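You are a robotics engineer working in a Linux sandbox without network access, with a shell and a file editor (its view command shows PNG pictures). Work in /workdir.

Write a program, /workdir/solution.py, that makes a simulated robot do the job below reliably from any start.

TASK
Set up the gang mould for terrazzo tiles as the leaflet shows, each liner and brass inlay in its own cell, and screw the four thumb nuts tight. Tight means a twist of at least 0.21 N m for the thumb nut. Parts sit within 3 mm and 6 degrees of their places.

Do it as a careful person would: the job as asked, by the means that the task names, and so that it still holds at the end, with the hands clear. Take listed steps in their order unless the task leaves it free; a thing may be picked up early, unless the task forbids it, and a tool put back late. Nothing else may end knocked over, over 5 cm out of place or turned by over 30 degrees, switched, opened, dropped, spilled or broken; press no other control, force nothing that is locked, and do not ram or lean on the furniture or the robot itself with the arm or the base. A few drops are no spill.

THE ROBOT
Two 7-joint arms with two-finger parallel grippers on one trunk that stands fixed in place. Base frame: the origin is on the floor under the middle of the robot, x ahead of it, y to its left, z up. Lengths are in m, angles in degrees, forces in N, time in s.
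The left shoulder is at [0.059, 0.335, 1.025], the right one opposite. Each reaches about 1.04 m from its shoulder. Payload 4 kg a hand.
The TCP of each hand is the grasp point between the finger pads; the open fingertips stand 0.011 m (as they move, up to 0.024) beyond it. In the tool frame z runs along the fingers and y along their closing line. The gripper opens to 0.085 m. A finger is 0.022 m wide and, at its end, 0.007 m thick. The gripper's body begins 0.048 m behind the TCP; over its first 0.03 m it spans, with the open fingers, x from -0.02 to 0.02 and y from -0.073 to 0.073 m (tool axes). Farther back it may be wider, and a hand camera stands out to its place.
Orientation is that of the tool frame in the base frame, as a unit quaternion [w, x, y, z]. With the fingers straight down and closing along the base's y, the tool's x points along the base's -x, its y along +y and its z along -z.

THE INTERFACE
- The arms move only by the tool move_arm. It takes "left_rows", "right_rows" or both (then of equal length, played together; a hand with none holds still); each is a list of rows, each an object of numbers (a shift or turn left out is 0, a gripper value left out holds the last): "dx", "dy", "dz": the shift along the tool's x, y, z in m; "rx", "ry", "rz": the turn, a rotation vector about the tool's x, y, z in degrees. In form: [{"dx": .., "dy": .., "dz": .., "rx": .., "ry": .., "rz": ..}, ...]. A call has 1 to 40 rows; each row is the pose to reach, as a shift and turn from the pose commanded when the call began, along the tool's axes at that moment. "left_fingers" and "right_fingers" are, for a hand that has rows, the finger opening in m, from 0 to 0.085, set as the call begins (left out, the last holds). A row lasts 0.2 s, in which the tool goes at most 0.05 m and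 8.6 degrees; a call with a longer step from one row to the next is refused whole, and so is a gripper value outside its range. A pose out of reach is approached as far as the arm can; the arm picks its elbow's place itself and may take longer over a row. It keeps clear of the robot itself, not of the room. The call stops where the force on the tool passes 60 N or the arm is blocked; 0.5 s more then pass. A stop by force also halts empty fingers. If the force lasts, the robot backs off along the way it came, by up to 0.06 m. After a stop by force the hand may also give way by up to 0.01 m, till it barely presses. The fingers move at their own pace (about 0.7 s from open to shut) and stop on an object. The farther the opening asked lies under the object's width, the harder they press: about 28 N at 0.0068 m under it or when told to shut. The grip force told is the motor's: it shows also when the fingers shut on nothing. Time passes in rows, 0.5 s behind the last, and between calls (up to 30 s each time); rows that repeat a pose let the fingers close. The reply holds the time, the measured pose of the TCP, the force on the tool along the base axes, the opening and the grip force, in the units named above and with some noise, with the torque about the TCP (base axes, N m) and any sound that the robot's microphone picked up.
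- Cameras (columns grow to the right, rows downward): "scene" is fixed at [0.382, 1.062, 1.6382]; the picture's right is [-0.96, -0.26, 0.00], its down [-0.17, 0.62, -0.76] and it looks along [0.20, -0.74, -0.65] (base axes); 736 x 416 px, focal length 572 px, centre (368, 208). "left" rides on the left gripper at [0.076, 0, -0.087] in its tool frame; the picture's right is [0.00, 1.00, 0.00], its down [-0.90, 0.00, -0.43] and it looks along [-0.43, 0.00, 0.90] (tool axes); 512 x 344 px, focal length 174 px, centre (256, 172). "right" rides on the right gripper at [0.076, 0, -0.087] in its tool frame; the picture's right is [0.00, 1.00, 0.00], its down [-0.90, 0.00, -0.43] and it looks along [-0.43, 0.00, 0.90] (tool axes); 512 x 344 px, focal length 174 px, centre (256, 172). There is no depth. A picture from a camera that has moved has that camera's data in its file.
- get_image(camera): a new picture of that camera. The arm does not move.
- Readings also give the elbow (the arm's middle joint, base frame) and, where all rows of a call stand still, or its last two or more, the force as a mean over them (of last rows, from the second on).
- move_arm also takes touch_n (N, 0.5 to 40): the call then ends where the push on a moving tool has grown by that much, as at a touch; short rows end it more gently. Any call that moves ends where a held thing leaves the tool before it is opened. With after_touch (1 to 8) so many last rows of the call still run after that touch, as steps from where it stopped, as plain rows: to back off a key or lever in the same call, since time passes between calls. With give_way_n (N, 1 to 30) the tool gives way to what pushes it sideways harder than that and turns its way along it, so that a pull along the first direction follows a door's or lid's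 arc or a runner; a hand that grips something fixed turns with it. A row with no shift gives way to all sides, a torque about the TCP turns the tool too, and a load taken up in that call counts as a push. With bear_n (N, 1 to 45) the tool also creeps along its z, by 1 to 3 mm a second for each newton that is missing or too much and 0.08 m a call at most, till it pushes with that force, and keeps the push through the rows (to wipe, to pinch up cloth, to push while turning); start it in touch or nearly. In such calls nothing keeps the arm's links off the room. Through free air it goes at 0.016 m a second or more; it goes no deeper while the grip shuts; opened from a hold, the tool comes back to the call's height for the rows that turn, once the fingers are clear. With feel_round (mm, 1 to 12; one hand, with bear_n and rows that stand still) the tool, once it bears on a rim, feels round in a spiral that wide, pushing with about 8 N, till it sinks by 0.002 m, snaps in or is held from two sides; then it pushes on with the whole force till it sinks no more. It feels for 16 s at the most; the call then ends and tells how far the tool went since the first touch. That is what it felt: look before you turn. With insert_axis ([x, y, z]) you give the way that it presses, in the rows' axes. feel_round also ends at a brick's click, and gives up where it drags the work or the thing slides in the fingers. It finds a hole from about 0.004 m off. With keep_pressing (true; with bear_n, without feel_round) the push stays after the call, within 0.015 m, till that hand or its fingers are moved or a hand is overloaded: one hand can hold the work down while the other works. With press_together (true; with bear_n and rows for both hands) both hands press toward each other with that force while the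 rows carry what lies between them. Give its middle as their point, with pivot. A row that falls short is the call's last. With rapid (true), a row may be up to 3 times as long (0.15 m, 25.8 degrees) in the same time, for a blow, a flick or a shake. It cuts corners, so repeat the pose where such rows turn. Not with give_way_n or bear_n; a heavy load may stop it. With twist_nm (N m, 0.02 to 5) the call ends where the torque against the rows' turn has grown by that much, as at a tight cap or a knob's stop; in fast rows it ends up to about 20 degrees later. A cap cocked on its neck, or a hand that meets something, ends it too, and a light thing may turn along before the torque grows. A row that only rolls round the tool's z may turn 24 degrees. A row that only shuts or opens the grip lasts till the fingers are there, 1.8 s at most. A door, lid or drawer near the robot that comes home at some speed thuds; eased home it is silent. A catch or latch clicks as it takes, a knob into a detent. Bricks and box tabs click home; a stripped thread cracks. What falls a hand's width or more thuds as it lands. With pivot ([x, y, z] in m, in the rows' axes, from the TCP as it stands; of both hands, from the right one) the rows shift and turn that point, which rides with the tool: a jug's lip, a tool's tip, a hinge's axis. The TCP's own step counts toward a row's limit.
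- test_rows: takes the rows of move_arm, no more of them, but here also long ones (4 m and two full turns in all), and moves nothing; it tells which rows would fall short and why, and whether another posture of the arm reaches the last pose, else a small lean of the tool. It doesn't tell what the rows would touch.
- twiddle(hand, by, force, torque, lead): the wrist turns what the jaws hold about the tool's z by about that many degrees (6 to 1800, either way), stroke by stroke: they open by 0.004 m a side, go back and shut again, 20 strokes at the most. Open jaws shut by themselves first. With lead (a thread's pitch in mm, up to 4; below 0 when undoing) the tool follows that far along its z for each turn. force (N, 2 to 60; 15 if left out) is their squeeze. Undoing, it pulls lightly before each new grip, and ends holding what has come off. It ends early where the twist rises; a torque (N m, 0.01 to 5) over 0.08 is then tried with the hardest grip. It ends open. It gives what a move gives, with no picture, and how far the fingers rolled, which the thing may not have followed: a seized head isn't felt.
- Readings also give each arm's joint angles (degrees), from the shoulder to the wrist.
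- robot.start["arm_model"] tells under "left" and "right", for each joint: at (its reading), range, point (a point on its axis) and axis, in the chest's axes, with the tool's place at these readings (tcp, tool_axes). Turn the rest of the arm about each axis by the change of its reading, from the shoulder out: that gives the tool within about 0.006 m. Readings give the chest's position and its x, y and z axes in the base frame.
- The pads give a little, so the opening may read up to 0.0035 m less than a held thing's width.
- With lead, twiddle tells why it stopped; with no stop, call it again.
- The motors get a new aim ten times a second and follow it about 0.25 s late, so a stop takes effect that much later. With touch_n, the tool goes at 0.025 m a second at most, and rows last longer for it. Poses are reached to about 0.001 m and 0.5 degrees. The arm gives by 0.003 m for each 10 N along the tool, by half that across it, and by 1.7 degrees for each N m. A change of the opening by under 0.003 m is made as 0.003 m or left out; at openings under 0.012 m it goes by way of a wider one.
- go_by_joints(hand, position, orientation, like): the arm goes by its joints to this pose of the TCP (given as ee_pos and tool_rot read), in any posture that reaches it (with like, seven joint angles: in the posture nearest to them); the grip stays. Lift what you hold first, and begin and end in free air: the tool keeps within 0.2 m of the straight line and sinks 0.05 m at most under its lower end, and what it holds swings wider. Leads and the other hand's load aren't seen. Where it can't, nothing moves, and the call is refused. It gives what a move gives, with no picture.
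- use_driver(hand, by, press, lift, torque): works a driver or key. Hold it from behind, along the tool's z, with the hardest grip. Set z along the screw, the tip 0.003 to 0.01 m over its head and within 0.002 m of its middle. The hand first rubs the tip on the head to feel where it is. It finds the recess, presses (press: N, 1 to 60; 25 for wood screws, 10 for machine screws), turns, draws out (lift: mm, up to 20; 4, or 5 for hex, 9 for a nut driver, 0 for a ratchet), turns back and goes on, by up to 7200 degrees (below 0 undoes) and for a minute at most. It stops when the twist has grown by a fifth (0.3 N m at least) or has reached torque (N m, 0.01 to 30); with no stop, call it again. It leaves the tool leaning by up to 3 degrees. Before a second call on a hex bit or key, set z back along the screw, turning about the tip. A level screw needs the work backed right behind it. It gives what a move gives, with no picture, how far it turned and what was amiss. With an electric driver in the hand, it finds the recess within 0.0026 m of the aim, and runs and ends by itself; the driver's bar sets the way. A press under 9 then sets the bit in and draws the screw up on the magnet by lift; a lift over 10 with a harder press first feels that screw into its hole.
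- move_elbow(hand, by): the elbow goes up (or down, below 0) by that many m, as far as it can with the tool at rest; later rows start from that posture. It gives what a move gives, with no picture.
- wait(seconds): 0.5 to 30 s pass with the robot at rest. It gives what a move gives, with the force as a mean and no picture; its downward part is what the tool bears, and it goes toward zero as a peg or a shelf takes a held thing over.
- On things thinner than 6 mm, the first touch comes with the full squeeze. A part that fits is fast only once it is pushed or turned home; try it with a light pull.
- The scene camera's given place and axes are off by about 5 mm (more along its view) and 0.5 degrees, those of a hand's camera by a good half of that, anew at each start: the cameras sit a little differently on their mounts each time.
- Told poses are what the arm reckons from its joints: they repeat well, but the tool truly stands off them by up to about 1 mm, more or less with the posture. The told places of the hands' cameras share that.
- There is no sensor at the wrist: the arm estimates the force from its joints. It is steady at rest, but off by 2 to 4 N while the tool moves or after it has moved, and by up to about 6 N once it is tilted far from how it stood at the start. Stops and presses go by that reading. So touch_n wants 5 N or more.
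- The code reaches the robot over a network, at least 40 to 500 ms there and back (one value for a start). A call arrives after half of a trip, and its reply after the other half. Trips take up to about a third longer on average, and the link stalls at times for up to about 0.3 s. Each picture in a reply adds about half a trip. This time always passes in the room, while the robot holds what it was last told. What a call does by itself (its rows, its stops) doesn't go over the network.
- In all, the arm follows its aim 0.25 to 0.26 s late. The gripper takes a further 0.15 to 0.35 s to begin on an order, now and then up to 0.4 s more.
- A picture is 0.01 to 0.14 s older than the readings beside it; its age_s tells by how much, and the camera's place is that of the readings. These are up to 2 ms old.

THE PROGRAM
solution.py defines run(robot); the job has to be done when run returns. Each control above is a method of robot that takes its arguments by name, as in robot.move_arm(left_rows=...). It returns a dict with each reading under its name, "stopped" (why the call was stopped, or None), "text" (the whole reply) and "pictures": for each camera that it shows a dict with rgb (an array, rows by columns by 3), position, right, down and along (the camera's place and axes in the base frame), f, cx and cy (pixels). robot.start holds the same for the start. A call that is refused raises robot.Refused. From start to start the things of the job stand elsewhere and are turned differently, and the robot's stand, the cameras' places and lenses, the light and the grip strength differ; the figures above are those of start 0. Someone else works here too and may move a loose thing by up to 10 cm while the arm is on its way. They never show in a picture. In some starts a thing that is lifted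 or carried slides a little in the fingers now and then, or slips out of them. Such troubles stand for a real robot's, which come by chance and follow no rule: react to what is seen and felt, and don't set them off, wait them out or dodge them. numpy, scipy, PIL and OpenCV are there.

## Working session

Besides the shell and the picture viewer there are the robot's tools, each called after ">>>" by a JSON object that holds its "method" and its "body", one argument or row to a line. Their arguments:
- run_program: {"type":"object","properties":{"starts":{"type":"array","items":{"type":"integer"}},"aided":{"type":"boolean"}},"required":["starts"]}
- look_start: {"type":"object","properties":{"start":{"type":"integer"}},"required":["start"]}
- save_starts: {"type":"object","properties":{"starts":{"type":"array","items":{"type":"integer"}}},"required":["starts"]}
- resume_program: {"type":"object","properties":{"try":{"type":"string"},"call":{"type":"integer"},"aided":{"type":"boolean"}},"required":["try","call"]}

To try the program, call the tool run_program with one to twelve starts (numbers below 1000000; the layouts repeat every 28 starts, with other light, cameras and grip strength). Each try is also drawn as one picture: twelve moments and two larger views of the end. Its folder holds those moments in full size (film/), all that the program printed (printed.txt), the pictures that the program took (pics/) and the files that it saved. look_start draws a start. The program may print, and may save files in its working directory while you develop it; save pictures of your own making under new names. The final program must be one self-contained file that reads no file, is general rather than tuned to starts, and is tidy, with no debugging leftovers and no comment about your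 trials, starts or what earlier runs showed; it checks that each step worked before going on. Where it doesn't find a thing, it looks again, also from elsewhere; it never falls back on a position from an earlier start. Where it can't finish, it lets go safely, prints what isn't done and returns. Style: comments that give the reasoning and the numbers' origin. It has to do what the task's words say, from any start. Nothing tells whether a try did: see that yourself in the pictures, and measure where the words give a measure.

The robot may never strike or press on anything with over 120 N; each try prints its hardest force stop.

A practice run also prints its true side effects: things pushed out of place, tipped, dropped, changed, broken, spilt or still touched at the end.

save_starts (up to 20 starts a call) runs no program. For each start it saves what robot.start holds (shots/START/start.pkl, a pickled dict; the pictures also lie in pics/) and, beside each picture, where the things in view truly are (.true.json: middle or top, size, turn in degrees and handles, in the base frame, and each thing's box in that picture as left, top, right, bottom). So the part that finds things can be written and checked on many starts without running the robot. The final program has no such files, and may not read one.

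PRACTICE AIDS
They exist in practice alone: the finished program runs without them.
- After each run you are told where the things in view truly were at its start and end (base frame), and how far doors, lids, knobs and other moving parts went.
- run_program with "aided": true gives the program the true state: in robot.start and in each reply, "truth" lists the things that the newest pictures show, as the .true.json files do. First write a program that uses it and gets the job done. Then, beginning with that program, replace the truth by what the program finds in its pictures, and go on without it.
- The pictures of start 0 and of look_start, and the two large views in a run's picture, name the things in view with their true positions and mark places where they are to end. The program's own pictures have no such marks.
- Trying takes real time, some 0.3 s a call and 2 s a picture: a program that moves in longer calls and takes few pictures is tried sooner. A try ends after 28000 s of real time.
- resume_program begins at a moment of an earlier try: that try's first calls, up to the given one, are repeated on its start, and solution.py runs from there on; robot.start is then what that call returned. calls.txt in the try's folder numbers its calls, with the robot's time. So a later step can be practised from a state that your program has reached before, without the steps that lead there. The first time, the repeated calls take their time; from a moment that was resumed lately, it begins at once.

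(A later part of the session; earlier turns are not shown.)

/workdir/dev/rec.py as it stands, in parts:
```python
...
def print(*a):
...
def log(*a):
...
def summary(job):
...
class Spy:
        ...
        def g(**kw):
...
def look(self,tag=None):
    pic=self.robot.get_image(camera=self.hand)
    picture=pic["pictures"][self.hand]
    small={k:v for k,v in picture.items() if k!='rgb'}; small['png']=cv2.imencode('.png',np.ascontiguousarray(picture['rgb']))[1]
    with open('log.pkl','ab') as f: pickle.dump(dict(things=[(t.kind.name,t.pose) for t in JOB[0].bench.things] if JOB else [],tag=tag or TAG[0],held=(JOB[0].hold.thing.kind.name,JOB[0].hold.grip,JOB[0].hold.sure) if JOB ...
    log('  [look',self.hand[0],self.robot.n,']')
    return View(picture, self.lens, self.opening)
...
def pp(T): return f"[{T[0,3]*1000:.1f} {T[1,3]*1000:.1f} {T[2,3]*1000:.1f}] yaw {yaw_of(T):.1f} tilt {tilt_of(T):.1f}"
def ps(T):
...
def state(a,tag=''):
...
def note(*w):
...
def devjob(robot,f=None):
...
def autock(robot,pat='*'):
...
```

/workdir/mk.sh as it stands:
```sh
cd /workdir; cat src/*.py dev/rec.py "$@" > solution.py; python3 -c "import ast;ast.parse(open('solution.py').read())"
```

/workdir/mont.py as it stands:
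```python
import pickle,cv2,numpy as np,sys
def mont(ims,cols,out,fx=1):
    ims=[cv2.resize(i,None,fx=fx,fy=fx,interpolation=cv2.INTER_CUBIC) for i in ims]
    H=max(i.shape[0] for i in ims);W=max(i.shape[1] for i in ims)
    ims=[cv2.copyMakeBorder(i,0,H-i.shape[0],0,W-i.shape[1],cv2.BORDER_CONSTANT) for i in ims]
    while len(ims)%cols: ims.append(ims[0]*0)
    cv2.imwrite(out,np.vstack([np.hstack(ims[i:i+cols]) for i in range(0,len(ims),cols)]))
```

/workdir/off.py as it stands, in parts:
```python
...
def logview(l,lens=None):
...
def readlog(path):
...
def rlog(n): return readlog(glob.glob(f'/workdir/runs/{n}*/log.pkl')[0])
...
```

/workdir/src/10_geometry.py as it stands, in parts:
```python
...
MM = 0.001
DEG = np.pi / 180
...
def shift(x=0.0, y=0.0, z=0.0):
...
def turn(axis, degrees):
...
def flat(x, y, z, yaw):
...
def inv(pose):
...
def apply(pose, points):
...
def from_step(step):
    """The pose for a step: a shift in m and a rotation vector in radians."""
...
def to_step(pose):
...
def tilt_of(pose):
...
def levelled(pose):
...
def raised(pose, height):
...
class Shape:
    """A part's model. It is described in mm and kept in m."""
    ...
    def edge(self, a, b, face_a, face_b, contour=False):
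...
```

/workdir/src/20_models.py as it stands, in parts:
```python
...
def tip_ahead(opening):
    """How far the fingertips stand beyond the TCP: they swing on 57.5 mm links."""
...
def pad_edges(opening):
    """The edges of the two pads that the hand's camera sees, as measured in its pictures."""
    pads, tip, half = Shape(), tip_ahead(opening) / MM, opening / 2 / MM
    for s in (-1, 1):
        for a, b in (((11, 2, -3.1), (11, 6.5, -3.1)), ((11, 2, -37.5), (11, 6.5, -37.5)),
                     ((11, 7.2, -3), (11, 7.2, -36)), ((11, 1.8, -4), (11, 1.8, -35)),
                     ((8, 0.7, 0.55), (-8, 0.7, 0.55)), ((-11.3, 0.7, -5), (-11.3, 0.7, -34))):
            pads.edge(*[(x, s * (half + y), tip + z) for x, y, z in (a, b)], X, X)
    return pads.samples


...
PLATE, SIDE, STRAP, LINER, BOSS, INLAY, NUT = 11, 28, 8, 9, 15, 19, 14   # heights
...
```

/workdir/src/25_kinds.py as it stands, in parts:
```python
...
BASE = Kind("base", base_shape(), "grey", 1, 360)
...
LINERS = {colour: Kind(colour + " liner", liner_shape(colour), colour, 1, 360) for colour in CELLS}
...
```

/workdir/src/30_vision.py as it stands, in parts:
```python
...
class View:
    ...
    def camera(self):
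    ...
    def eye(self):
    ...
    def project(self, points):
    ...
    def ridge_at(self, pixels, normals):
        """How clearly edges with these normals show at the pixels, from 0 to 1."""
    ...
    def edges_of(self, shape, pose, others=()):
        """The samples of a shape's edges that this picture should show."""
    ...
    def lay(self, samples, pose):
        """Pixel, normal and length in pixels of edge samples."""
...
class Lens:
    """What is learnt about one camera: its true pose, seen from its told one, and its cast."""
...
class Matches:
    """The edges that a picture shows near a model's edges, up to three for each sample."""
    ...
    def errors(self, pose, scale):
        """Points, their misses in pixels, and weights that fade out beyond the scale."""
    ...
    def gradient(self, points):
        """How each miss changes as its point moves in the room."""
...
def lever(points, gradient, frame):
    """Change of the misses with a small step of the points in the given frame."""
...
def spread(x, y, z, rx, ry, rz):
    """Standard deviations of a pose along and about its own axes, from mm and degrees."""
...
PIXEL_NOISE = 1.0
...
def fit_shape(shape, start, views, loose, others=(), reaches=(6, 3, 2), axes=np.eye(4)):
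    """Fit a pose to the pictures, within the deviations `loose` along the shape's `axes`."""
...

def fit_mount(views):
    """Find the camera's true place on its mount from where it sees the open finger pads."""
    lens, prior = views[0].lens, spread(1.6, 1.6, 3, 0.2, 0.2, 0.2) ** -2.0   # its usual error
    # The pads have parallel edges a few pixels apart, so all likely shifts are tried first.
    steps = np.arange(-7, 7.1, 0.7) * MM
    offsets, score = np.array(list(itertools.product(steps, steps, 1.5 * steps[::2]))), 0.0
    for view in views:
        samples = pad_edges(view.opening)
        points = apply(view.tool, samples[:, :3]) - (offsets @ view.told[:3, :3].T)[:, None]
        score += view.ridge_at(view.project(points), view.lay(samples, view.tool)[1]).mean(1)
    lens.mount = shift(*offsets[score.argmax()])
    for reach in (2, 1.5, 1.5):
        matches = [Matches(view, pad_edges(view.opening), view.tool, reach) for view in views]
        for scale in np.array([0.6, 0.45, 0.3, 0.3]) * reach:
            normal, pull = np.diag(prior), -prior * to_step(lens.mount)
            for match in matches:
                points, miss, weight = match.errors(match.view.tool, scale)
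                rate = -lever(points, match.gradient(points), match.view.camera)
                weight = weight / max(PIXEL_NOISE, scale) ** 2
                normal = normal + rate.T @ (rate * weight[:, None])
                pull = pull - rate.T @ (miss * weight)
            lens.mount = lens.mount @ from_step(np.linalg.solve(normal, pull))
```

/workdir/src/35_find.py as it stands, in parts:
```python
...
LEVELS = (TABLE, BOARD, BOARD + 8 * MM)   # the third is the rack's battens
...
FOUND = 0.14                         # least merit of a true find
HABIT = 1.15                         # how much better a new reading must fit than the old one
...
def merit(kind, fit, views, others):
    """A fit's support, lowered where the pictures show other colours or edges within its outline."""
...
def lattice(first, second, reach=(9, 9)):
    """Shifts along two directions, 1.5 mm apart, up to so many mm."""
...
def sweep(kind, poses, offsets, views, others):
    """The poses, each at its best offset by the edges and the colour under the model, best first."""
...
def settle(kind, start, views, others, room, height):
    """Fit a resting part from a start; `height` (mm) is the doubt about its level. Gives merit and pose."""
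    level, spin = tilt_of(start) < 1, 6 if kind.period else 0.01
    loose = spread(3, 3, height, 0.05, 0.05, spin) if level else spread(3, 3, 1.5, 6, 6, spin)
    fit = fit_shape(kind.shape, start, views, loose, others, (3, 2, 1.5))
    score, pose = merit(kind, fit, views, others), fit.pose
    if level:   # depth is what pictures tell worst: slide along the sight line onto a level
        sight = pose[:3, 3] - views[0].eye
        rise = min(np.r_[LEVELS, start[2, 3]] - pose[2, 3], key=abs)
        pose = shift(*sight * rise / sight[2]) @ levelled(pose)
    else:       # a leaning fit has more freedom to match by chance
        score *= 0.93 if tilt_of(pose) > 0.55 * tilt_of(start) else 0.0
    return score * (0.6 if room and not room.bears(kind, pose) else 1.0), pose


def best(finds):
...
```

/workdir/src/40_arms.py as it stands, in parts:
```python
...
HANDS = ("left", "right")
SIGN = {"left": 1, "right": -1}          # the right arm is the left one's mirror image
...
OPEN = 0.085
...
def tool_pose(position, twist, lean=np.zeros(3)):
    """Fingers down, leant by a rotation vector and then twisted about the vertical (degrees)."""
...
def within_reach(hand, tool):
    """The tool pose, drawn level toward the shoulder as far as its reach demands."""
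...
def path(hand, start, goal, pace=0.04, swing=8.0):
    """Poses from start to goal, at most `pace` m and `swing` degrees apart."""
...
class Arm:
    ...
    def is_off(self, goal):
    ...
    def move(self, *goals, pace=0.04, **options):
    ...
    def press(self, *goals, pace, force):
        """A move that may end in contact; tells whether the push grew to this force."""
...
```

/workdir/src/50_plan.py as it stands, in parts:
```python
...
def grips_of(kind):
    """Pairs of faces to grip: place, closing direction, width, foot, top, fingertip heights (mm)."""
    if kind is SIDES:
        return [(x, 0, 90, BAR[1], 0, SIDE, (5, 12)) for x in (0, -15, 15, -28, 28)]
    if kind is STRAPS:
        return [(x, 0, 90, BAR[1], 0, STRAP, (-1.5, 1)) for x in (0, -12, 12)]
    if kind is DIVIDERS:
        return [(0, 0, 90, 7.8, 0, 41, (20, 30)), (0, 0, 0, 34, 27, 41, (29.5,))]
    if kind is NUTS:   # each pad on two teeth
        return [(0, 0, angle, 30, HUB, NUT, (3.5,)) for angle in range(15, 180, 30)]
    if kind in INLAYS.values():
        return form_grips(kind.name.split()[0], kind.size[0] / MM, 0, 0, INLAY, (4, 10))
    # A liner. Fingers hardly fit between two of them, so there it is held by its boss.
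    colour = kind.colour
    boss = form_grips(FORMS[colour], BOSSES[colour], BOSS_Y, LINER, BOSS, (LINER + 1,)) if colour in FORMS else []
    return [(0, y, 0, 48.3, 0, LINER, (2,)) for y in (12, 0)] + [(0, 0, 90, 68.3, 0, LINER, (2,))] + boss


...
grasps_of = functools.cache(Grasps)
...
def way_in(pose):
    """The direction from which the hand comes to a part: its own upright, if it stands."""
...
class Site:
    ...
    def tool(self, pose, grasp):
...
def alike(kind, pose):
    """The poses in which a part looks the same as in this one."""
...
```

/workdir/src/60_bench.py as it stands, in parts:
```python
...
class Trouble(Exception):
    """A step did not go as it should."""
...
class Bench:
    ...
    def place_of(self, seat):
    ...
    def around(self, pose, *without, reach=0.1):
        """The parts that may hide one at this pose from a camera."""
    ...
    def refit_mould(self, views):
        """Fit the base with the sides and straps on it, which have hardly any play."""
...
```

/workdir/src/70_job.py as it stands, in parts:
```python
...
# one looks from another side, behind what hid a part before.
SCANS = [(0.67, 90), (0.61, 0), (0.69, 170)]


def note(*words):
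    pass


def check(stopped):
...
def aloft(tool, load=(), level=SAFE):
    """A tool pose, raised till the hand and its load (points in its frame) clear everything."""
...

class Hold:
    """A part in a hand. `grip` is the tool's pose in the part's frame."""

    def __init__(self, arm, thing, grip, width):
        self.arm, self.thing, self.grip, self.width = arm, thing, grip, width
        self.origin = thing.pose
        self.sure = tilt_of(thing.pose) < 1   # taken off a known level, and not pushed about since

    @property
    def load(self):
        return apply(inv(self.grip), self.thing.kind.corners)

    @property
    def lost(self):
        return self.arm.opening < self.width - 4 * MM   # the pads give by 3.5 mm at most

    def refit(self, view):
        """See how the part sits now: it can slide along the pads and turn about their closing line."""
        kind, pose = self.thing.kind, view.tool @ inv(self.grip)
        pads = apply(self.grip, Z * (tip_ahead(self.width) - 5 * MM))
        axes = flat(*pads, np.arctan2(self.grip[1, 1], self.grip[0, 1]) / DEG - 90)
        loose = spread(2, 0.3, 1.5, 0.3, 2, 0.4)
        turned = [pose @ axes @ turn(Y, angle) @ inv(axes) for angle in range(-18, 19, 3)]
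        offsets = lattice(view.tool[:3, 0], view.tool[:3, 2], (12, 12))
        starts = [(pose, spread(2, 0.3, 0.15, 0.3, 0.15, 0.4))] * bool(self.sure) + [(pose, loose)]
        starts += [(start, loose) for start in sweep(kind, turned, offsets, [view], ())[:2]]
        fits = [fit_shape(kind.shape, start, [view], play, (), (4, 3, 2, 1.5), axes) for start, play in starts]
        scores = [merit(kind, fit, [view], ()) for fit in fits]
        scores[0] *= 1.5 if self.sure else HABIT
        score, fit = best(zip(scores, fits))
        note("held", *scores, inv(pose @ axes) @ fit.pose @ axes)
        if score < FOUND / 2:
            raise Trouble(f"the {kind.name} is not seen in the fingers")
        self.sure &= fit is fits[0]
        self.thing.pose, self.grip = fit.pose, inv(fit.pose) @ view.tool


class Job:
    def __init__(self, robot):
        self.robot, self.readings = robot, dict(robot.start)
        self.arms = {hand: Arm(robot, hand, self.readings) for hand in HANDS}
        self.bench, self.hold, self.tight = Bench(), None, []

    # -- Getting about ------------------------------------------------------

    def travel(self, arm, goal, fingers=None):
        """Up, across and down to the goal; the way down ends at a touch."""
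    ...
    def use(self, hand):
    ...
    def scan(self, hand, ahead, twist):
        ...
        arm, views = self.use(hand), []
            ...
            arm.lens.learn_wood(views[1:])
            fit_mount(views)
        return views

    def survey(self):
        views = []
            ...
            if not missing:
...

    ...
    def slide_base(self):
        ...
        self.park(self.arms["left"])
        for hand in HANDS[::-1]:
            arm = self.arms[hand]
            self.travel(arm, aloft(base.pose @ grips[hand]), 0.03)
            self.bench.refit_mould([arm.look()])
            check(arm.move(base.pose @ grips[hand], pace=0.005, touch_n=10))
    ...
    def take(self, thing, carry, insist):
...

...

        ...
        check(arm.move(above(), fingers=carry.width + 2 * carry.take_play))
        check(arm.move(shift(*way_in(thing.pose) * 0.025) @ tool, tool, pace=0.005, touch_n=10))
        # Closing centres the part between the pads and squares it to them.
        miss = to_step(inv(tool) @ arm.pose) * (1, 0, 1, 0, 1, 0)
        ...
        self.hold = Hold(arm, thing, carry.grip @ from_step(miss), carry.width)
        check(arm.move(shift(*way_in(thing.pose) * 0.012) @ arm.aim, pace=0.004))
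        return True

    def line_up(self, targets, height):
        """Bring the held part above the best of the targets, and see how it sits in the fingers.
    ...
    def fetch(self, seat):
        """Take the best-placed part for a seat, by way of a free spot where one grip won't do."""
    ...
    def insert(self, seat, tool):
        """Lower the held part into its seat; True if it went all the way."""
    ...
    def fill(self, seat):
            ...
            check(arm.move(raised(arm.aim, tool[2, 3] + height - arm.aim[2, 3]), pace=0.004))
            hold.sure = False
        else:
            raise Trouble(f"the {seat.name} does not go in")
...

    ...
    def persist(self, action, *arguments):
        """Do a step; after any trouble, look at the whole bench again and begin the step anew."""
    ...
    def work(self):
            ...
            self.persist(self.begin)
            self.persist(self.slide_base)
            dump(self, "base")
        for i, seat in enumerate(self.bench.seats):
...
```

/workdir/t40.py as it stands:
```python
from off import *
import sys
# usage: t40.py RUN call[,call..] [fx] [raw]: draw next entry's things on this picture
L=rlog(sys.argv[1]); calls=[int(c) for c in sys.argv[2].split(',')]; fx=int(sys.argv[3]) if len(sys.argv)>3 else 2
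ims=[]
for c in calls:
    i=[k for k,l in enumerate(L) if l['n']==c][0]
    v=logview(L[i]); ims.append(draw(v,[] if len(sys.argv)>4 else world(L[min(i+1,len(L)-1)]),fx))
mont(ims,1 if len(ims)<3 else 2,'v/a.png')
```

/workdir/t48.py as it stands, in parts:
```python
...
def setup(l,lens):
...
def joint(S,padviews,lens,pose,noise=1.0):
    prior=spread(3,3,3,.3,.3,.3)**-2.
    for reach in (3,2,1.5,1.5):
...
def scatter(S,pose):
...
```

```bash
cd /workdir && cat > t49.py <<'E'
from t48 import *
for cal,d in (('024_start8','runs/023_start8'),('025_start2','runs/023_start2')):
    L=readlog(d+'/log.pkl'); C=rlog(cal)
    for h in HANDS:
        K=[l for l in L if l['cam']==h and 41<=l['n']<420 and np.linalg.norm(l['aim'][:2,3]-dict(l['things'])['base'][:2,3])<.15]
        lens=Lens(); lens.wood=K[0]['wood']; S=[setup(l,lens) for l in K]
        pv=[logview(l,lens) for l in L[:12] if l['cam']==h][:6]; CS=[setup(l,lens) for l in C if l['cam']==h]
        for name,idx,pads in (('all+pads',range(8),pv),('all',range(8),[]),('0-3',range(4),[]),('0-3+p',range(4),pv[:2]),('0,2,4',(0,2,4),[]),('0,2,4+p',(0,2,4),pv[:2]),('1,3,5,7',(1,3,5,7),[])):
            lens.mount=K[0]['mount'].copy(); pose=joint([CS[i] for i in idx],pads,lens,CS[0][2])
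            print(cal,h[0],name.ljust(9),ps(lens.mount),*scatter(S,pose),pp(pose)[:16],pp(pose)[22:36],flush=True)
        lens.mount=K[0]['mount'].copy(); pose=joint(S,[],lens,pose); print('   work views',ps(lens.mount),*scatter(S,pose),pp(pose))
E
time python3 t49.py; python3 t40.py 024_start8 44,50,56,60 2
```

```text
024_start8 l all+pads  [ 1.24  1.28  2.96 -0.3  -0.04 -0.15] [0.37 0.47 0.09] 0.555 [729.14 -83.78 7  yaw 87.77 til
024_start8 l all       [ 1.18  2.57  3.01 -0.02 -0.03 -0.16] [0.26 0.41 0.09] 0.563 [729.05 -83.71 7  yaw 87.80 til
024_start8 l 0-3       [ 1.48  1.88  2.48 -0.17 -0.08 -0.11] [0.36 0.5  0.08] 0.545 [729.49 -83.99 7  yaw 87.68 til
024_start8 l 0-3+p     [ 0.86  1.42  2.75 -0.29  0.07 -0.29] [0.33 0.5  0.08] 0.543 [729.36 -83.62 7  yaw 87.92 til
024_start8 l 0,2,4     [ 0.56  0.13  2.87 -0.28  0.05 -0.95] [1.   1.37 0.11] 0.55 [730.62 -83.86 7  yaw 88.57 til
024_start8 l 0,2,4+p   [ 0.89  1.28  2.85 -0.19  0.01 -0.44] [0.55 0.71 0.1 ] 0.555 [729.83 -83.89 7  yaw 87.96 til
024_start8 l 1,3,5,7   [ 2.34  0.89  1.64 -0.32 -0.42  0.21] [1.14 0.78 0.15] 0.486 [730.18 -84.10 7  yaw 87.20 til
   work views [-0.13  2.33  3.78 -0.05  0.24 -0.09] [0.38 0.32 0.11] 0.567 [729.42 -83.59 739.96] yaw 87.72 tilt 0.10
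024_start8 r all+pads  [ 0.17 -0.45 -3.31 -0.11  0.03 -0.14] [0.41 0.59 0.13] 0.612 [728.40 -84.56 7  yaw 88.15 til
024_start8 r all       [ 0.24  0.64 -3.73  0.11  0.01 -0.07] [0.38 0.45 0.13] 0.615 [728.39 -84.58 7  yaw 88.09 til
024_start8 r 0-3       [ 0.64  1.   -4.03  0.19 -0.08 -0.03] [0.39 0.4  0.15] 0.611 [728.50 -84.57 7  yaw 88.05 til
024_start8 r 0-3+p     [ 0.96  0.07 -3.98 -0.02 -0.17  0.22] [0.41 0.5  0.14] 0.607 [728.56 -84.67 7  yaw 87.81 til
024_start8 r 0,2,4     [ 0.51 -0.2  -4.11  0.   -0.07  0.23] [0.59 0.67 0.13] 0.612 [728.58 -84.52 7  yaw 87.59 til
024_start8 r 0,2,4+p   [ 0.64 -0.06 -3.8   0.06 -0.08  0.11] [0.58 0.56 0.13] 0.616 [728.65 -84.52 7  yaw 87.69 til
024_start8 r 1,3,5,7   [-1.36  0.73 -3.99  0.12  0.48 -0.77] [0.87 1.21 0.12] 0.602 [728.81 -84.47 7  yaw 88.72 til
   work views [ 1.35  0.41 -2.08  0.08 -0.27  0.11] [0.41 0.28 0.15] 0.625 [728.68 -85.26 738.84] yaw 87.87 tilt 0.28
025_start2 l all+pads  [ 2.16 -0.44  2.82 -0.31 -0.09  0.1 ] [0.43 0.57 0.13] 0.601 [712.87 15.51 74 yaw -87.08 til
025_start2 l all       [ 2.27  0.5   3.03 -0.06 -0.12  0.16] [0.38 0.42 0.11] 0.609 [712.87 15.56 73 yaw -87.18 til
025_start2 l 0-3       [ 1.68  0.4   2.82 -0.08  0.04 -0.01] [0.42 0.49 0.12] 0.604 [712.95 15.66 74 yaw -86.98 til
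025_start2 l 0-3+p     [ 1.84 -0.39  2.79 -0.27  0.   -0.04] [0.48 0.62 0.13] 0.598 [713.02 15.59 73 yaw -86.95 til
025_start2 l 0,2,4     [ 2.73  1.09  2.55  0.15 -0.2   0.34] [0.49 0.56 0.13] 0.595 [712.84 15.59 74 yaw -87.44 til
025_start2 l 0,2,4+p   [ 2.27 -0.02  2.45 -0.1  -0.09  0.2 ] [0.59 0.75 0.12] 0.595 [712.99 15.57 73 yaw -87.28 til
025_start2 l 1,3,5,7   [ 2.11  0.54  2.97 -0.06 -0.09  0.17] [0.39 0.42 0.11] 0.608 [712.86 15.61 74 yaw -87.17 til
   work views [ 1.63  1.42  4.06  0.21  0.09 -0.02] [0.38 0.23 0.14] 0.616 [713.06 15.86 740.02] yaw -87.05 tilt 0.16
025_start2 r all+pads  [-0.53 -1.04  0.44 -0.28 -0.01  0.19] [0.43 0.43 0.15] 0.561 [712.71 16.39 74 yaw -87.04 til
025_start2 r all       [-0.42 -0.36  0.91 -0.08 -0.03  0.17] [0.41 0.36 0.15] 0.563 [712.70 16.38 73 yaw -87.04 til
025_start2 r 0-3       [-0.68 -0.21  0.77 -0.07  0.05 -0.03] [0.41 0.4  0.15] 0.562 [712.71 16.38 74 yaw -86.85 til
025_start2 r 0-3+p     [-0.31 -1.05  0.48 -0.29 -0.07  0.26] [0.42 0.46 0.15] 0.558 [712.81 16.29 74 yaw -87.14 til
025_start2 r 0,2,4     [-0.49  0.31  0.74  0.09 -0.02  0.43] [0.42 0.51 0.15] 0.559 [712.65 16.38 73 yaw -87.26 til
025_start2 r 0,2,4+p   [-0.35 -0.94  0.39 -0.2  -0.04  0.31] [0.49 0.48 0.15] 0.559 [712.80 16.39 74 yaw -87.20 til
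025_start2 r 1,3,5,7   [-0.72  0.03  0.85  0.04  0.05 -0.21] [0.46 0.56 0.15] 0.561 [712.77 16.49 73 yaw -86.63 til
   work views [-1.44  1.14  0.88  0.14  0.18  0.08] [0.33 0.28 0.15] 0.56 [712.47 16.43 740.51] yaw -87.15 tilt 0.04
real	0m34.552s
user	0m34.515s
sys	0m0.188s
Traceback (most recent call last):
  File "/workdir/t40.py", line 7, in <module>
    i=[k for k,l in enumerate(L) if l['n']==c][0]
      ~~~~~~~~~~~~~~~~~~~~~~~~~~~~~~~~~~~~~~~~^^^
IndexError: list index out of range
```

```bash
cd /workdir && sed -i 's/prior=spread(3,3,3,.3,.3,.3)/prior=spread(1.6,1.6,3,.2,.2,.2)/' t48.py && cat > t50.py <<'E'
from t48 import *
E=[]
for d in sorted(glob.glob('runs/023_*')):
    L=readlog(d+'/log.pkl')
    for h in HANDS:
        K=[l for l in L if l['cam']==h and 41<=l['n']<420 and np.linalg.norm(l['aim'][:2,3]-dict(l['things'])['base'][:2,3])<.15]
        if len(K)<12: continue
        lens=Lens(); lens.mount=K[0]['mount'].copy(); lens.wood=K[0]['wood']; S=[setup(l,lens) for l in K]
        pose=joint(S,[],lens,S[len(S)//2][2]); pv=[logview(l,lens) for l in L[:12] if l['cam']==h][:6]
        off=np.eye(4)
        for reach in (2,1.5,1.5):
            P=[Matches(v,pad_edges(v.opening),v.tool@off,reach) for v in pv]
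            for scale in np.array([.6,.45,.3,.3])*reach:
                A=np.diag(spread(3,3,3,.001,.001,.001)**-2.); b=np.zeros(6)
                for m in P:
                    pts,miss,w=m.errors(m.view.tool@off,scale); J=lever(pts,m.gradient(pts),m.view.tool@off); A=A+J.T@(J*w[:,None]); b=b-J.T@(miss*w)
                off=off@from_step(np.linalg.solve(A,b))
        E.append(off[:3,3]*1000); print(d[9:],h,ps(lens.mount),E[-1].round(2),flush=True)
print(np.mean(E,0),np.std(E,0))
E
python3 t50.py
```

```text
start0 left [-1.26 -2.14  3.44  0.18  0.14  0.04] [-0.81  0.    0.27]
start0 right [-0.13  2.85  2.54  0.18 -0.31  0.17] [-1.26 -0.06  0.73]
start1 left [-1.31  2.16 -0.45  0.21 -0.1   0.15] [-0.94  0.11  0.42]
start1 right [ 1.07  1.04 -0.62  0.01 -0.01 -0.01] [-1.16  0.12  0.38]
start2 left [ 1.66  1.37  4.15  0.2   0.09 -0.01] [-1.63 -0.05  1.09]
start2 right [-1.46  1.12  0.93  0.14  0.19  0.08] [-1.72 -0.42  0.24]
start3 right [-0.81  1.86 -1.2   0.2   0.31 -0.17] [-0.91  0.07  0.59]
start7 left [-0.98  0.21  3.14 -0.13 -0.04  0.05] [-0.37 -0.01  0.36]
start8 right [ 1.34  0.4  -2.08  0.08 -0.27  0.11] [-1.09  0.31  0.38]
[-1.09878821  0.00804357  0.49537143] [0.38867258 0.1851695  0.2548579 ]
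```

```bash
cd /workdir && python3 - <<'E'
def sub(f,a,b):
    s=open(f).read(); assert s.count(a)==1,(f,a,s.count(a)); open(f,'w').write(s.replace(a,b))
open('ed.py','w').write('''def sub(f,a,b):
    f=[x for x in __import__('glob').glob('/workdir/src/'+f+'*')][0]
    s=open(f).read(); assert s.count(a)==1,(f,a,s.count(a)); open(f,'w').write(s.replace(a,b))
def between(f,a,b,new):
    f=[x for x in __import__('glob').glob('/workdir/src/'+f+'*')][0]
    s=open(f).read(); assert s.count(a)==1,(f,a,s.count(a)); i=s.index(a); j=s.index(b,i+1) if b else len(s); open(f,'w').write(s[:i]+new+s[j:])
''')
from ed import *
sub('20','''            pads.edge(*[(x, s * (half + y), tip + z) for x, y, z in (a, b)], X, X)''','''            pads.edge(*[(x, s * (half + y), tip + z) for x, y, z in (a, b)], X, X)''')
between('20','        for a, b in (((11, 2, -3.1)','            pads.edge','''        for a, b in (((9.9, 2, -2.6), (9.9, 6.5, -2.6)), ((9.9, 2, -37), (9.9, 6.5, -37)),
                     ((9.9, 7.2, -2.5), (9.9, 7.2, -35.5)), ((9.9, 1.8, -3.5), (9.9, 1.8, -34.5)),
                     ((7, 0.7, 1.05), (-9, 0.7, 1.05)), ((-12.4, 0.7, -4.5), (-12.4, 0.7, -33.5))):
''')
between('30','def fit_mount(views):',None,'''def guess_mount(views):
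    """The finger pads have parallel edges a few pixels apart, so all likely shifts of the camera are tried."""
    steps = np.arange(-7, 7.1, 0.7) * MM
    offsets, score = np.array(list(itertools.product(steps, steps, 1.5 * steps[::2]))), 0.0
    for view in views:
        samples = pad_edges(view.opening)
        points = apply(view.tool, samples[:, :3]) - (offsets @ view.told[:3, :3].T)[:, None]
        score += view.ridge_at(view.project(points), view.lay(samples, view.tool)[1]).mean(1)
    views[0].lens.mount = shift(*offsets[score.argmax()])


def fit_mount(views, shape=Shape(), pose=np.eye(4), others=()):
    """Fit the camera's place on its mount to the open pads, and to a shape that lies on the bench.

    The pads alone do not tell a shift from a turn; the shape, seen from several sides, does.
    """
    lens = views[0].lens
    prior = np.r_[spread(1.6, 1.6, 3, 0.2, 0.2, 0.2), spread(5, 5, 0.02, 0.005, 0.005, 3)] ** -2.0
    for reach in (2.5, 2, 1.5, 1.5):
        pads = [Matches(view, pad_edges(view.opening), view.tool, min(reach, 2)) for view in views]
        seen = [(view, view.edges_of(shape, pose, others)) for view in views if shape.solids]
        matches = [Matches(view, samples, pose, reach) for view, samples in seen if len(samples)]
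        for scale in np.array([0.6, 0.45, 0.3, 0.3]) * reach:
            normal, pull = np.diag(prior), -prior * np.r_[to_step(lens.mount), np.zeros(6)]
            for match in pads + matches:
                points, miss, weight = match.errors(match.view.tool if match in pads else pose, scale)
                gradient = match.gradient(points)
                rate = np.c_[-lever(points, gradient, match.view.camera),
                             lever(points, gradient, pose) * (match in matches)]
                # Every picture shows the same pads, with the same errors: together they count once.
                weight = weight / max(PIXEL_NOISE, scale) ** 2 / (len(pads) if match in pads else 1)
                normal = normal + rate.T @ (rate * weight[:, None])
                pull = pull - rate.T @ (miss * weight)
            step = np.linalg.solve(normal, pull)
            lens.mount, pose = lens.mount @ from_step(step[:6]), pose @ from_step(step[6:])
''')
sub('70','''            fit_mount(views)
        return views
''','''            guess_mount(views)
            fit_mount(views)
        return views

    def calibrate(self, hand):
        """Look at the base from all round, to learn how the hand's camera sits on its mount."""
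        arm, base, views = self.use(hand), self.bench.base, []
        for twist, lean, height in CIRCUIT:
            tool = tool_pose((base.pose[0, 3] - 0.02, base.pose[1, 3], height), twist * SIGN[hand], lean * Y)
            self.travel(arm, within_reach(hand, aloft(tool)), OPEN)
            views.append(arm.look())
        self.bench.refit_mould(views)
        fit_mount(views, BASE.shape, base.pose, self.bench.around(base.pose, base, reach=0.2))
        note("mount", hand, arm.lens.mount)
        self.bench.refit_mould(views)
''')
sub('70','''SCANS = [(0.67, 90), (0.61, 0), (0.69, 170)]
''','''SCANS = [(0.67, 90), (0.61, 0), (0.69, 170)]
# Twist, lean and height of the hand for the looks at the base that calibrate its camera.
CIRCUIT = [(90, 0, 0.88), (0, 0, 0.85), (60, 0, 0.83), (120, 0, 0.85), (180, 0, 0.83), (180, 25, 0.84),
           (130, 25, 0.83)]
''')
sub('70','''            self.persist(self.slide_base)
''','''            for hand in HANDS[::-1]:
                self.persist(self.calibrate, hand)
            self.persist(self.slide_base)
''')
# leaning parts rest on a level too
between('35','    if level:   # depth is what','    return score * (0.6','''    if not level:   # a leaning fit has more freedom to match by chance
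        score *= 0.93 if tilt_of(pose) > 0.55 * tilt_of(start) else 0.0
    # Depth is what pictures tell worst: slide along the sight line till the lowest corner is on a level.
    pose = levelled(pose) if level else pose
    sight, low = pose[:3, 3] - views[0].eye, apply(pose, kind.corners)[:, 2].min()
    rise = min(np.r_[LEVELS, apply(start, kind.corners)[:, 2].min()] - low, key=abs)
    pose = shift(*sight * rise / sight[2]) @ pose
''')
sub('50','(LINER + 1,))','(LINER + 0.4,))')
sub('50','''LINER, (2,)) for y in (12, 0)] + [(0, 0, 90, 68.3, 0, LINER, (2,))]''','''LINER, (1.3,)) for y in (12, 0)] + [(0, 0, 90, 68.3, 0, LINER, (1.3,))]''')
E
sed -i 's/for h in HANDS: fit_mount(\[v for v in V if v.cam==h and v.tag==.survey.\])/for h in HANDS: W=[v for v in V if v.cam==h and v.tag=="survey"]; guess_mount(W); fit_mount(W)/' off.py
cat > t51.py <<'E'
from t48 import *
for cal,d in (('024_start8','runs/023_start8'),('025_start2','runs/023_start2')):
    L=readlog(d+'/log.pkl'); C=rlog(cal)
    for h in HANDS:
        K=[l for l in L if l['cam']==h and 41<=l['n']<420 and np.linalg.norm(l['aim'][:2,3]-dict(l['things'])['base'][:2,3])<.15]
        lens=Lens(); lens.wood=K[0]['wood']; S=[setup(l,lens) for l in K]
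        pv=[logview(l,lens) for l in L[:12] if l['cam']==h][:6]; CS=[setup(l,lens) for l in C if l['cam']==h][:7]
        guess_mount(pv); fit_mount(pv); print(cal,h,'pads',ps(lens.mount),*scatter(S,CS[0][2]))
        fit_mount([c[0] for c in CS],BASE.shape,CS[0][2],CS[0][3]); print('     base',ps(lens.mount),*scatter(S,CS[0][2]))
E
python3 t51.py; python3 - <<'E'
import sys; sys.path.insert(0,'/workdir')
from off import *
for k in LINERS.values(): g=grasps_of(k); print(k.name,{round(w*1000):(g.widths==w).sum() for w in set(g.widths)})
E
```

```text
024_start8 left pads [ 1.26  2.45  3.72  0.01 -0.03 -0.13] [0.32 0.49 0.1 ] 0.578
     base [ 1.18  2.59  3.16 -0.01 -0.04 -0.18] [0.27 0.41 0.09] 0.569
024_start8 right pads [ 0.43  0.31 -1.95  0.05 -0.    0.06] [0.66 0.52 0.11] 0.59
     base [ 0.23  1.22 -3.64  0.26 -0.   -0.1 ] [0.42 0.45 0.13] 0.619
025_start2 left pads [ 1.8   0.77  3.48 -0.03  0.03 -0.03] [0.32 0.28 0.11] 0.612
     base [ 2.13  0.87  3.08  0.05 -0.07  0.1 ] [0.44 0.37 0.12] 0.609
025_start2 right pads [-0.65  0.27  0.95  0.03  0.01  0.11] [0.34 0.31 0.15] 0.563
     base [-0.7   0.19  0.94  0.02  0.02  0.11] [0.35 0.32 0.15] 0.564
red liner {48: np.int64(68), 28: np.int64(384), 68: np.int64(34)}
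blue liner {48: np.int64(68), 25: np.int64(64), 68: np.int64(34)}
green liner {48: np.int64(68), 68: np.int64(34)}
yellow liner {48: np.int64(68), 27: np.int64(96), 68: np.int64(34)}
```

```bash
cd /workdir && cat > t52.py <<'E'
from t48 import *
for d in sorted(glob.glob('runs/023_*')):
    L=readlog(d+'/log.pkl')
    for h in HANDS:
        K=[l for l in L if l['cam']==h and 41<=l['n']<420 and np.linalg.norm(l['aim'][:2,3]-dict(l['things'])['base'][:2,3])<.15]
        if len(K)<4: continue
        lens=Lens(); lens.wood=K[0]['wood']; S=[setup(l,lens) for l in K]
        pv=[logview(l,lens) for l in L[:12] if l['cam']==h][:6]
        guess_mount(pv); fit_mount(pv); m=lens.mount.copy(); pose=S[len(S)//2][2]; a=scatter(S,pose)
        pose=joint(S,[],lens,pose); print(d[9:],h[0],ps(m),ps(inv(m)@lens.mount),*a,*scatter(S,pose),flush=True)
E
python3 t52.py
```

```text
start0 l [-1.   -2.08  3.78  0.11  0.03  0.09] [-0.28 -0.11 -0.26  0.06  0.11 -0.05] [0.46 0.34 0.17] 0.6 [0.35 0.28 0.15] 0.605
start0 r [-0.72  2.51  2.33 -0.   -0.04  0.07] [ 0.59  0.34  0.22  0.18 -0.28  0.1 ] [0.33 0.37 0.09] 0.66 [0.34 0.17 0.06] 0.663
start1 l [-1.64  1.9  -0.21 -0.01 -0.08 -0.03] [ 0.21  0.34 -0.06  0.22  0.02  0.17] [0.46 0.28 0.11] 0.594 [0.4  0.26 0.12] 0.595
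start1 r [ 0.89  0.96 -0.54  0.02  0.05  0.04] [ 0.17  0.07 -0.05 -0.02 -0.05 -0.05] [0.35 0.27 0.09] 0.583 [0.32 0.2  0.1 ] 0.593
start2 l [ 1.8   0.77  3.48 -0.03  0.03 -0.03] [-0.12  0.57  0.69  0.23  0.05  0.02] [0.31 0.28 0.11] 0.612 [0.38 0.23 0.14] 0.615
start2 r [-0.65  0.27  0.95  0.03  0.01  0.11] [-0.83  0.82  0.08  0.11  0.19 -0.02] [0.34 0.31 0.15] 0.563 [0.33 0.28 0.15] 0.561
start3 l [ 0.38  0.7  -0.89  0.02 -0.1  -0.11] [-0.61 -0.04 -0.36  0.02  0.11  0.02] [0.23 0.18 0.11] 0.569 [0.14 0.15 0.09] 0.572
start3 r [-0.24  1.82 -1.15  0.05  0.03 -0.07] [-0.58  0.03 -0.05  0.15  0.28 -0.09] [0.74 0.32 0.12] 0.564 [0.31 0.26 0.13] 0.577
start7 l [-0.95  1.08  3.5   0.05 -0.06  0.02] [-0.03 -0.87 -0.36 -0.18  0.02  0.02] [0.27 0.3  0.1 ] 0.59 [0.2  0.18 0.1 ] 0.591
start8 l [ 1.26  2.45  3.72  0.01 -0.03 -0.13] [-1.39 -0.06  0.02 -0.05  0.27  0.04] [0.32 0.49 0.1 ] 0.578 [0.38 0.33 0.11] 0.566
start8 r [ 0.43  0.31 -1.95  0.05 -0.    0.06] [ 0.92  0.11 -0.12  0.03 -0.27  0.05] [0.86 0.54 0.14] 0.592 [0.42 0.27 0.14] 0.625
```

```bash
cd /workdir && python3 - <<'E'
from ed import *
sub('30','''                # Every picture shows the same pads, with the same errors: together they count once.
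                weight = weight / max(PIXEL_NOISE, scale) ** 2 / (len(pads) if match in pads else 1)
''','''                weight = weight / max(PIXEL_NOISE, scale) ** 2 * (2 if match in pads else 1)
''')
E
cat > t51.py <<'E'
from t48 import *
for cal,d in (('024_start8','runs/023_start8'),('025_start2','runs/023_start2')):
    L=readlog(d+'/log.pkl'); C=rlog(cal)
    for h in HANDS:
        K=[l for l in L if l['cam']==h and 41<=l['n']<420 and np.linalg.norm(l['aim'][:2,3]-dict(l['things'])['base'][:2,3])<.15]
        lens=Lens(); lens.wood=K[0]['wood']; S=[setup(l,lens) for l in K]
        pv=[logview(l,lens) for l in L[:12] if l['cam']==h][:6]; CS=[setup(l,lens) for l in C if l['cam']==h]
        guess_mount(pv); fit_mount(pv); m=lens.mount.copy(); print(cal,h,'pads',ps(lens.mount),*scatter(S,CS[0][2]))
        for idx in (range(7),range(4),(0,6,3,4)):
            lens.mount=m.copy(); fit_mount([CS[i][0] for i in idx],BASE.shape,CS[0][2],CS[0][3]); print('     base',idx,ps(lens.mount),*scatter(S,CS[0][2]))
E
python3 t51.py
```

```text
024_start8 left pads [ 1.33  2.75  3.66  0.21 -0.07 -0.14] [0.44 0.52 0.11] 0.574
     base range(0, 7) [ 1.21  2.44  3.65 -0.   -0.05 -0.22] [0.31 0.46 0.1 ] 0.575
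     base range(0, 4) [ 1.18  2.46  3.59  0.01 -0.03 -0.22] [0.3  0.49 0.1 ] 0.577
     base (0, 6, 3, 4) [ 1.24  2.46  3.61 -0.02 -0.05 -0.2 ] [0.31 0.45 0.09] 0.577
024_start8 right pads [ 0.7   0.64 -2.03  0.24 -0.1   0.12] [0.7  0.53 0.14] 0.594
     base range(0, 7) [ 0.38  0.75 -2.2   0.25  0.    0.03] [0.65 0.55 0.14] 0.6
     base range(0, 4) [ 0.28  0.61 -2.27  0.15  0.05  0.04] [0.62 0.51 0.11] 0.601
     base (0, 6, 3, 4) [ 0.31  1.14 -2.78  0.31 -0.   -0.05] [0.62 0.5  0.13] 0.614
025_start2 left pads [ 1.9   0.72  3.5  -0.07 -0.01 -0.01] [0.34 0.26 0.11] 0.612
     base range(0, 7) [ 2.    0.94  3.23  0.07 -0.04  0.03] [0.42 0.33 0.12] 0.611
     base range(0, 4) [ 1.85  0.92  3.2   0.06  0.01 -0.02] [0.38 0.35 0.12] 0.61
     base (0, 6, 3, 4) [ 2.09  1.11  3.14  0.17 -0.07  0.05] [0.49 0.36 0.13] 0.61
025_start2 right pads [-0.56  0.41  0.91  0.11 -0.01  0.15] [0.37 0.31 0.14] 0.561
     base range(0, 7) [-0.56  0.37  1.04  0.08 -0.01  0.17] [0.36 0.31 0.14] 0.563
     base range(0, 4) [-0.5   0.41  1.01  0.1  -0.03  0.19] [0.37 0.32 0.14] 0.563
     base (0, 6, 3, 4) [-0.52  0.28  1.03  0.01 -0.03  0.17] [0.35 0.32 0.15] 0.563
```

```bash
cd /workdir && python3 - <<'E'
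from ed import *
between('30','def guess_mount(views):',None,'''def fit_mount(views):
    """Find the camera's true place on its mount from where it sees the open finger pads."""
    lens, prior = views[0].lens, spread(1.6, 1.6, 3, 0.2, 0.2, 0.2) ** -2.0   # its usual error
    # The pads have parallel edges a few pixels apart, so all likely shifts are tried first.
    steps = np.arange(-7, 7.1, 0.7) * MM
    offsets, score = np.array(list(itertools.product(steps, steps, 1.5 * steps[::2]))), 0.0
    for view in views:
        samples = pad_edges(view.opening)
        points = apply(view.tool, samples[:, :3]) - (offsets @ view.told[:3, :3].T)[:, None]
        score += view.ridge_at(view.project(points), view.lay(samples, view.tool)[1]).mean(1)
    lens.mount = shift(*offsets[score.argmax()])
    for reach in (2, 1.5, 1.5):
        matches = [Matches(view, pad_edges(view.opening), view.tool, reach) for view in views]
        for scale in np.array([0.6, 0.45, 0.3, 0.3]) * reach:
            normal, pull = np.diag(prior), -prior * to_step(lens.mount)
            for match in matches:
                points, miss, weight = match.errors(match.view.tool, scale)
                rate = -lever(points, match.gradient(points), match.view.camera)
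                weight = weight / max(PIXEL_NOISE, scale) ** 2
                normal = normal + rate.T @ (rate * weight[:, None])
                pull = pull - rate.T @ (miss * weight)
            lens.mount = lens.mount @ from_step(np.linalg.solve(normal, pull))
''')
between('70','            guess_mount(views)','    def survey','''            fit_mount(views)
        return views

''')
between('70','# Twist, lean and height of the hand','\n\ndef note','')
sub('70','''            for hand in HANDS[::-1]:
                self.persist(self.calibrate, hand)
''','')
E
sed -i 's/guess_mount(W); //' off.py; sed -n 1,25p src/70_job.py; cat dev/e7.py | head -40; grep -l -i 'nut' dev/e*.py; grep 'felt' runs/023_start0/trace.txt | head -0; grep -m3 -i 'sank' runs/023_start0/calls.txt | cut -c1-400
```

```text
# ---------------------------------------------------------------------------
# The job
# ---------------------------------------------------------------------------

SAFE = TABLE + 0.074   # nothing on the bench is as high: the mould with its nuts comes to 68 mm
# Lines along the bench from which to look: distance ahead and twist of the hand. Each further
# one looks from another side, behind what hid a part before.
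SCANS = [(0.67, 90), (0.61, 0), (0.69, 170)]


def note(*words):
    pass


def check(stopped):
    if stopped:
        raise Trouble(stopped)


def aloft(tool, load=(), level=SAFE):
    """A tool pose, raised till the hand and its load (points in its frame) clear everything."""
    points = np.r_[hand_points(0), hand_points(85), np.reshape(load, (-1, 3))]
    return raised(tool, max(level - apply(tool, points)[:, 2].min(), 0.0))
def run(robot):
    job=devjob(robot,'/workdir/runs/012_start0/ck_1.pkl')
    try:
        for i,seat in list(enumerate(job.bench.seats))[2:16]:
            job.fill(seat); dump(job,i)
    except Trouble as e: print(e)
    print('\n'*40)
dev/e4.py
dev/e8.py
```

```bash
cd /workdir && cat > t53.py <<'E'
import glob,sys,numpy as np,collections
np.set_printoptions(suppress=True,linewidth=200,precision=2)
D=collections.defaultdict(list)
for d in sorted(sum([glob.glob(f'runs/{r}_*') for r in sys.argv[1].split(',')],[])):
    for line in open(d+'/trace.txt'):
        if line.startswith('  [look'): n=line.split()[2]
        if line.startswith('  seated'):
            h,v=line.split('['); w=h.split(); v=[float(x) for x in v.strip(' ]\n').split()]
            k=[x for x in ('side','liner','inlay','divider','strap','nut') if x in h][0]
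            D[k].append((float(w[-3]),float(w[-2]),float(w[-1]),*v,d[5:]+':'+n))
for k,R in D.items():
    A=np.array([r[:-1] for r in R]); print(k,len(A),'merit',np.percentile(A[:,0],[0,10,50]),'sup',np.percentile(A[:,1],[0,10,50]),'len',np.percentile(A[:,2],[0,10,50]),'max|off|',np.abs(A[:,3:]).max(0))
    print('    ',[(r[-1],r[0],r[1]) for r in sorted(R)[:4]])
E
python3 t53.py 023
```

```text
side 22 merit [0.35 0.41 0.61] sup [0.73 0.73 0.78] len [420.  472.9 574. ] max|off| [2.25 0.41 3.47 0.59 0.66 0.26]
     [('023_start3:456', 0.35, 0.76), ('023_start8:351', 0.36, 0.73), ('023_start0:331', 0.41, 0.82), ('023_start1:370', 0.42, 0.77)]
liner 42 merit [0.25 0.34 0.52] sup [0.35 0.44 0.55] len [111.  148.5 187.5] max|off| [2.12 1.44 1.62 0.74 1.25 2.81]
     [('023_start8:223', 0.25, 0.35), ('023_start8:207', 0.29, 0.39), ('023_start3:298', 0.32, 0.43), ('023_start3:232', 0.34, 0.44)]
inlay 15 merit [0.38 0.46 0.5 ] sup [0.46 0.5  0.57] len [201.  205.8 235. ] max|off| [1.57 1.54 1.62 0.51 0.63 0.89]
     [('023_start3:214', 0.38, 0.52), ('023_start3:198', 0.46, 0.46), ('023_start0:196', 0.46, 0.63), ('023_start8:229', 0.49, 0.67)]
divider 25 merit [0.   0.17 0.52] sup [0.35 0.47 0.6 ] len [114.  170.4 193. ] max|off| [1.37 0.78 1.02 1.15 0.65 0.84]
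     [('023_start2:304', 0.0, 0.61), ('023_start1:319', 0.05, 0.56), ('023_start8:332', 0.07, 0.35), ('023_start8:265', 0.31, 0.62)]
nut 30 merit [0.   0.07 0.41] sup [0.   0.17 0.48] len [  0.  113.  193.5] max|off| [ 1.72  2.33  3.28  1.52  0.53 10.82]
     [('023_start0:714', 0.0, 0.0), ('023_start0:824', 0.0, 0.0), ('023_start8:743', 0.02, 0.08), ('023_start1:849', 0.07, 0.18)]
```

```bash
cd /workdir && python3 - <<'E'
from ed import *
between('70','class Hold:','class Job:','''class Hold:
    """A part in a hand. `grip` is the tool's pose in the part's frame."""

    # How far the part may be from where it is thought to be, about the pads. Pictures tell its
    # distance poorly, so it matters what has happened to it since the last one.
    TAKEN = spread(2, 0.3, 0.15, 0.3, 0.15, 0.4)     # it still stands on a known level
    CARRIED = spread(0.7, 0.2, 2.5, 0.2, 1, 0.3)     # it may have slid down
    PUSHED = spread(2, 0.3, 1.5, 0.3, 2, 0.4)

    def __init__(self, arm, thing, grip, width):
        self.arm, self.thing, self.grip, self.width = arm, thing, grip, width
        self.origin = thing.pose
        self.doubt = self.TAKEN if tilt_of(thing.pose) < 1 else self.PUSHED

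    @property
    def load(self):
        return apply(inv(self.grip), self.thing.kind.corners)

    @property
    def lost(self):
        return self.arm.opening < self.width - 4 * MM   # the pads give by 3.5 mm at most

    def refit(self, view):
        """See how the part sits now: it can slide along the pads and turn about their closing line."""
        kind, pose = self.thing.kind, view.tool @ inv(self.grip)
        pads = apply(self.grip, Z * (tip_ahead(self.width) - 5 * MM))
        axes = flat(*pads, np.arctan2(self.grip[1, 1], self.grip[0, 1]) / DEG - 90)
        turned = [pose @ axes @ turn(Y, angle) @ inv(axes) for angle in range(-24, 25, 3)]
        others = sweep(kind, turned, lattice(view.tool[:3, 0], view.tool[:3, 2]), [view], ())[:3]
        fits = [fit_shape(kind.shape, start, [view], doubt, (), (4, 3, 2, 1.5), axes)
                for start, doubt in [(pose, self.doubt)] + [(start, self.PUSHED) for start in others]]
        # By confirmed length: a pose that hides its doubtful edges must not gain by that.
        scores = [merit(kind, fit, [view], ()) * fit.length for fit in fits]
        scores[0] *= HABIT if self.doubt is self.PUSHED else 1.5
        score, fit = best(zip(scores, fits))
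        note("held", *[s / max(fits[0].length, 1) for s in scores], inv(pose @ axes) @ fit.pose @ axes)
        if score <= FOUND / 2 * fit.length:
            raise Trouble(f"the {kind.name} is not seen in the fingers")
        self.thing.pose, self.grip, self.doubt = fit.pose, inv(fit.pose) @ view.tool, self.CARRIED


''')
sub('70','''        check(arm.move(shift(*way_in(thing.pose) * 0.025) @ tool, tool, pace=0.005, touch_n=10))
''','''        stopped = arm.move(shift(*way_in(thing.pose) * 0.025) @ tool, tool, pace=0.005, touch_n=10)
        check(arm.is_off(tool) and stopped)   # the fingertips may just touch down
''')
sub('70','''        check(arm.move(shift(*way_in(thing.pose) * 0.012) @ arm.aim, pace=0.004))
''','''        self.hold.refit(arm.look())
        check(arm.move(shift(*way_in(self.hold.origin) * 0.012) @ arm.aim, pace=0.004))
''')
sub('70',"            hold.sure = False\n        else:","            hold.doubt = Hold.PUSHED\n        else:")
sub('70',"            hold.sure = False\n            try:","            hold.doubt = Hold.PUSHED\n            try:")
E
sed -i 's/JOB\[0\].hold.sure)/JOB[0].hold.doubt is not Hold.PUSHED)/' dev/rec.py
cat > dev/e12.py <<'E'
def run(robot):
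    job=devjob(robot,autock(robot,'023*')); bench=job.bench
    for hand in HANDS:
        a=job.use(hand); job.travel(a,tool_pose((.6,.3*SIGN[hand],.87),90*SIGN[hand]),OPEN); fit_mount([a.look()])
    seat=bench.seats[16]; height=.022
    job.fetch(seat); hold=job.hold; arm=hold.arm
    place=raised(bench.place_of(seat),seat.rest)
    target,play,view=job.line_up(alike(seat.kind,place),height-seat.rest); turned=inv(place)@target
    bench.refit_mould([view]); P=bench.place_of(seat)@turned; tool=P@hold.grip
    def S(tag): state(arm,tag+' %.1f'%((arm.pose[2,3]-tool[2,3])*1000))
    def spin(T,a): 
        c=(T@inv(hold.grip))[:3,3]; return shift(*c)@turn(Z,-a)@shift(*-c)@T
    def pull():
        z=arm.aim; r=arm.press(raised(z,.005),pace=.001,force=6); S('  pull %s'%bool(r)); return r
    for off in (3.5,2.5,1.8,1.2,0.6,0):
        T=shift(y=off*MM)@tool
        arm.move(raised(T,.016),raised(T,.012),pace=.003); arm.press(raised(T,.003),pace=.001,force=6); S(f'off {off} down')
        got=pull()
        if not got:
            arm.press(raised(T,.003),pace=.001,force=6); arm.play([arm.aim]*3,bear_n=8); S('  bear')
            got=pull()
        if not got:
            arm.press(raised(T,.003),pace=.001,force=6); A=arm.aim
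            arm.play([spin(A,a) for a in (7,14,21,28)],bear_n=6); S('  turned 28')
            got=pull()
        if got:
            A=arm.aim; arm.play([spin(A,-a) for a in range(7,60,7)],free=False); S('  undone')
            if pull(): log('STILL FAST'); break
        arm.move(raised(arm.aim,.005),pace=.002); hold.doubt=Hold.PUSHED; g=hold.grip; hold.refit(arm.look()); hold.grip=g
    summary(job)
E
bash mk.sh dev/e12.py; grep -h 'checkpoint 15' runs/023_start{0,1,2,3,8}/trace.txt
```

```text
== checkpoint 15 call 350 t 847.9 cpu 88
== checkpoint 15 call 370 t 782.3 cpu 74
== checkpoint 15 call 339 t 762.2 cpu 74
== checkpoint 15 call 456 t 1137.3 cpu 73
== checkpoint 15 call 382 t 828.7 cpu 63
```

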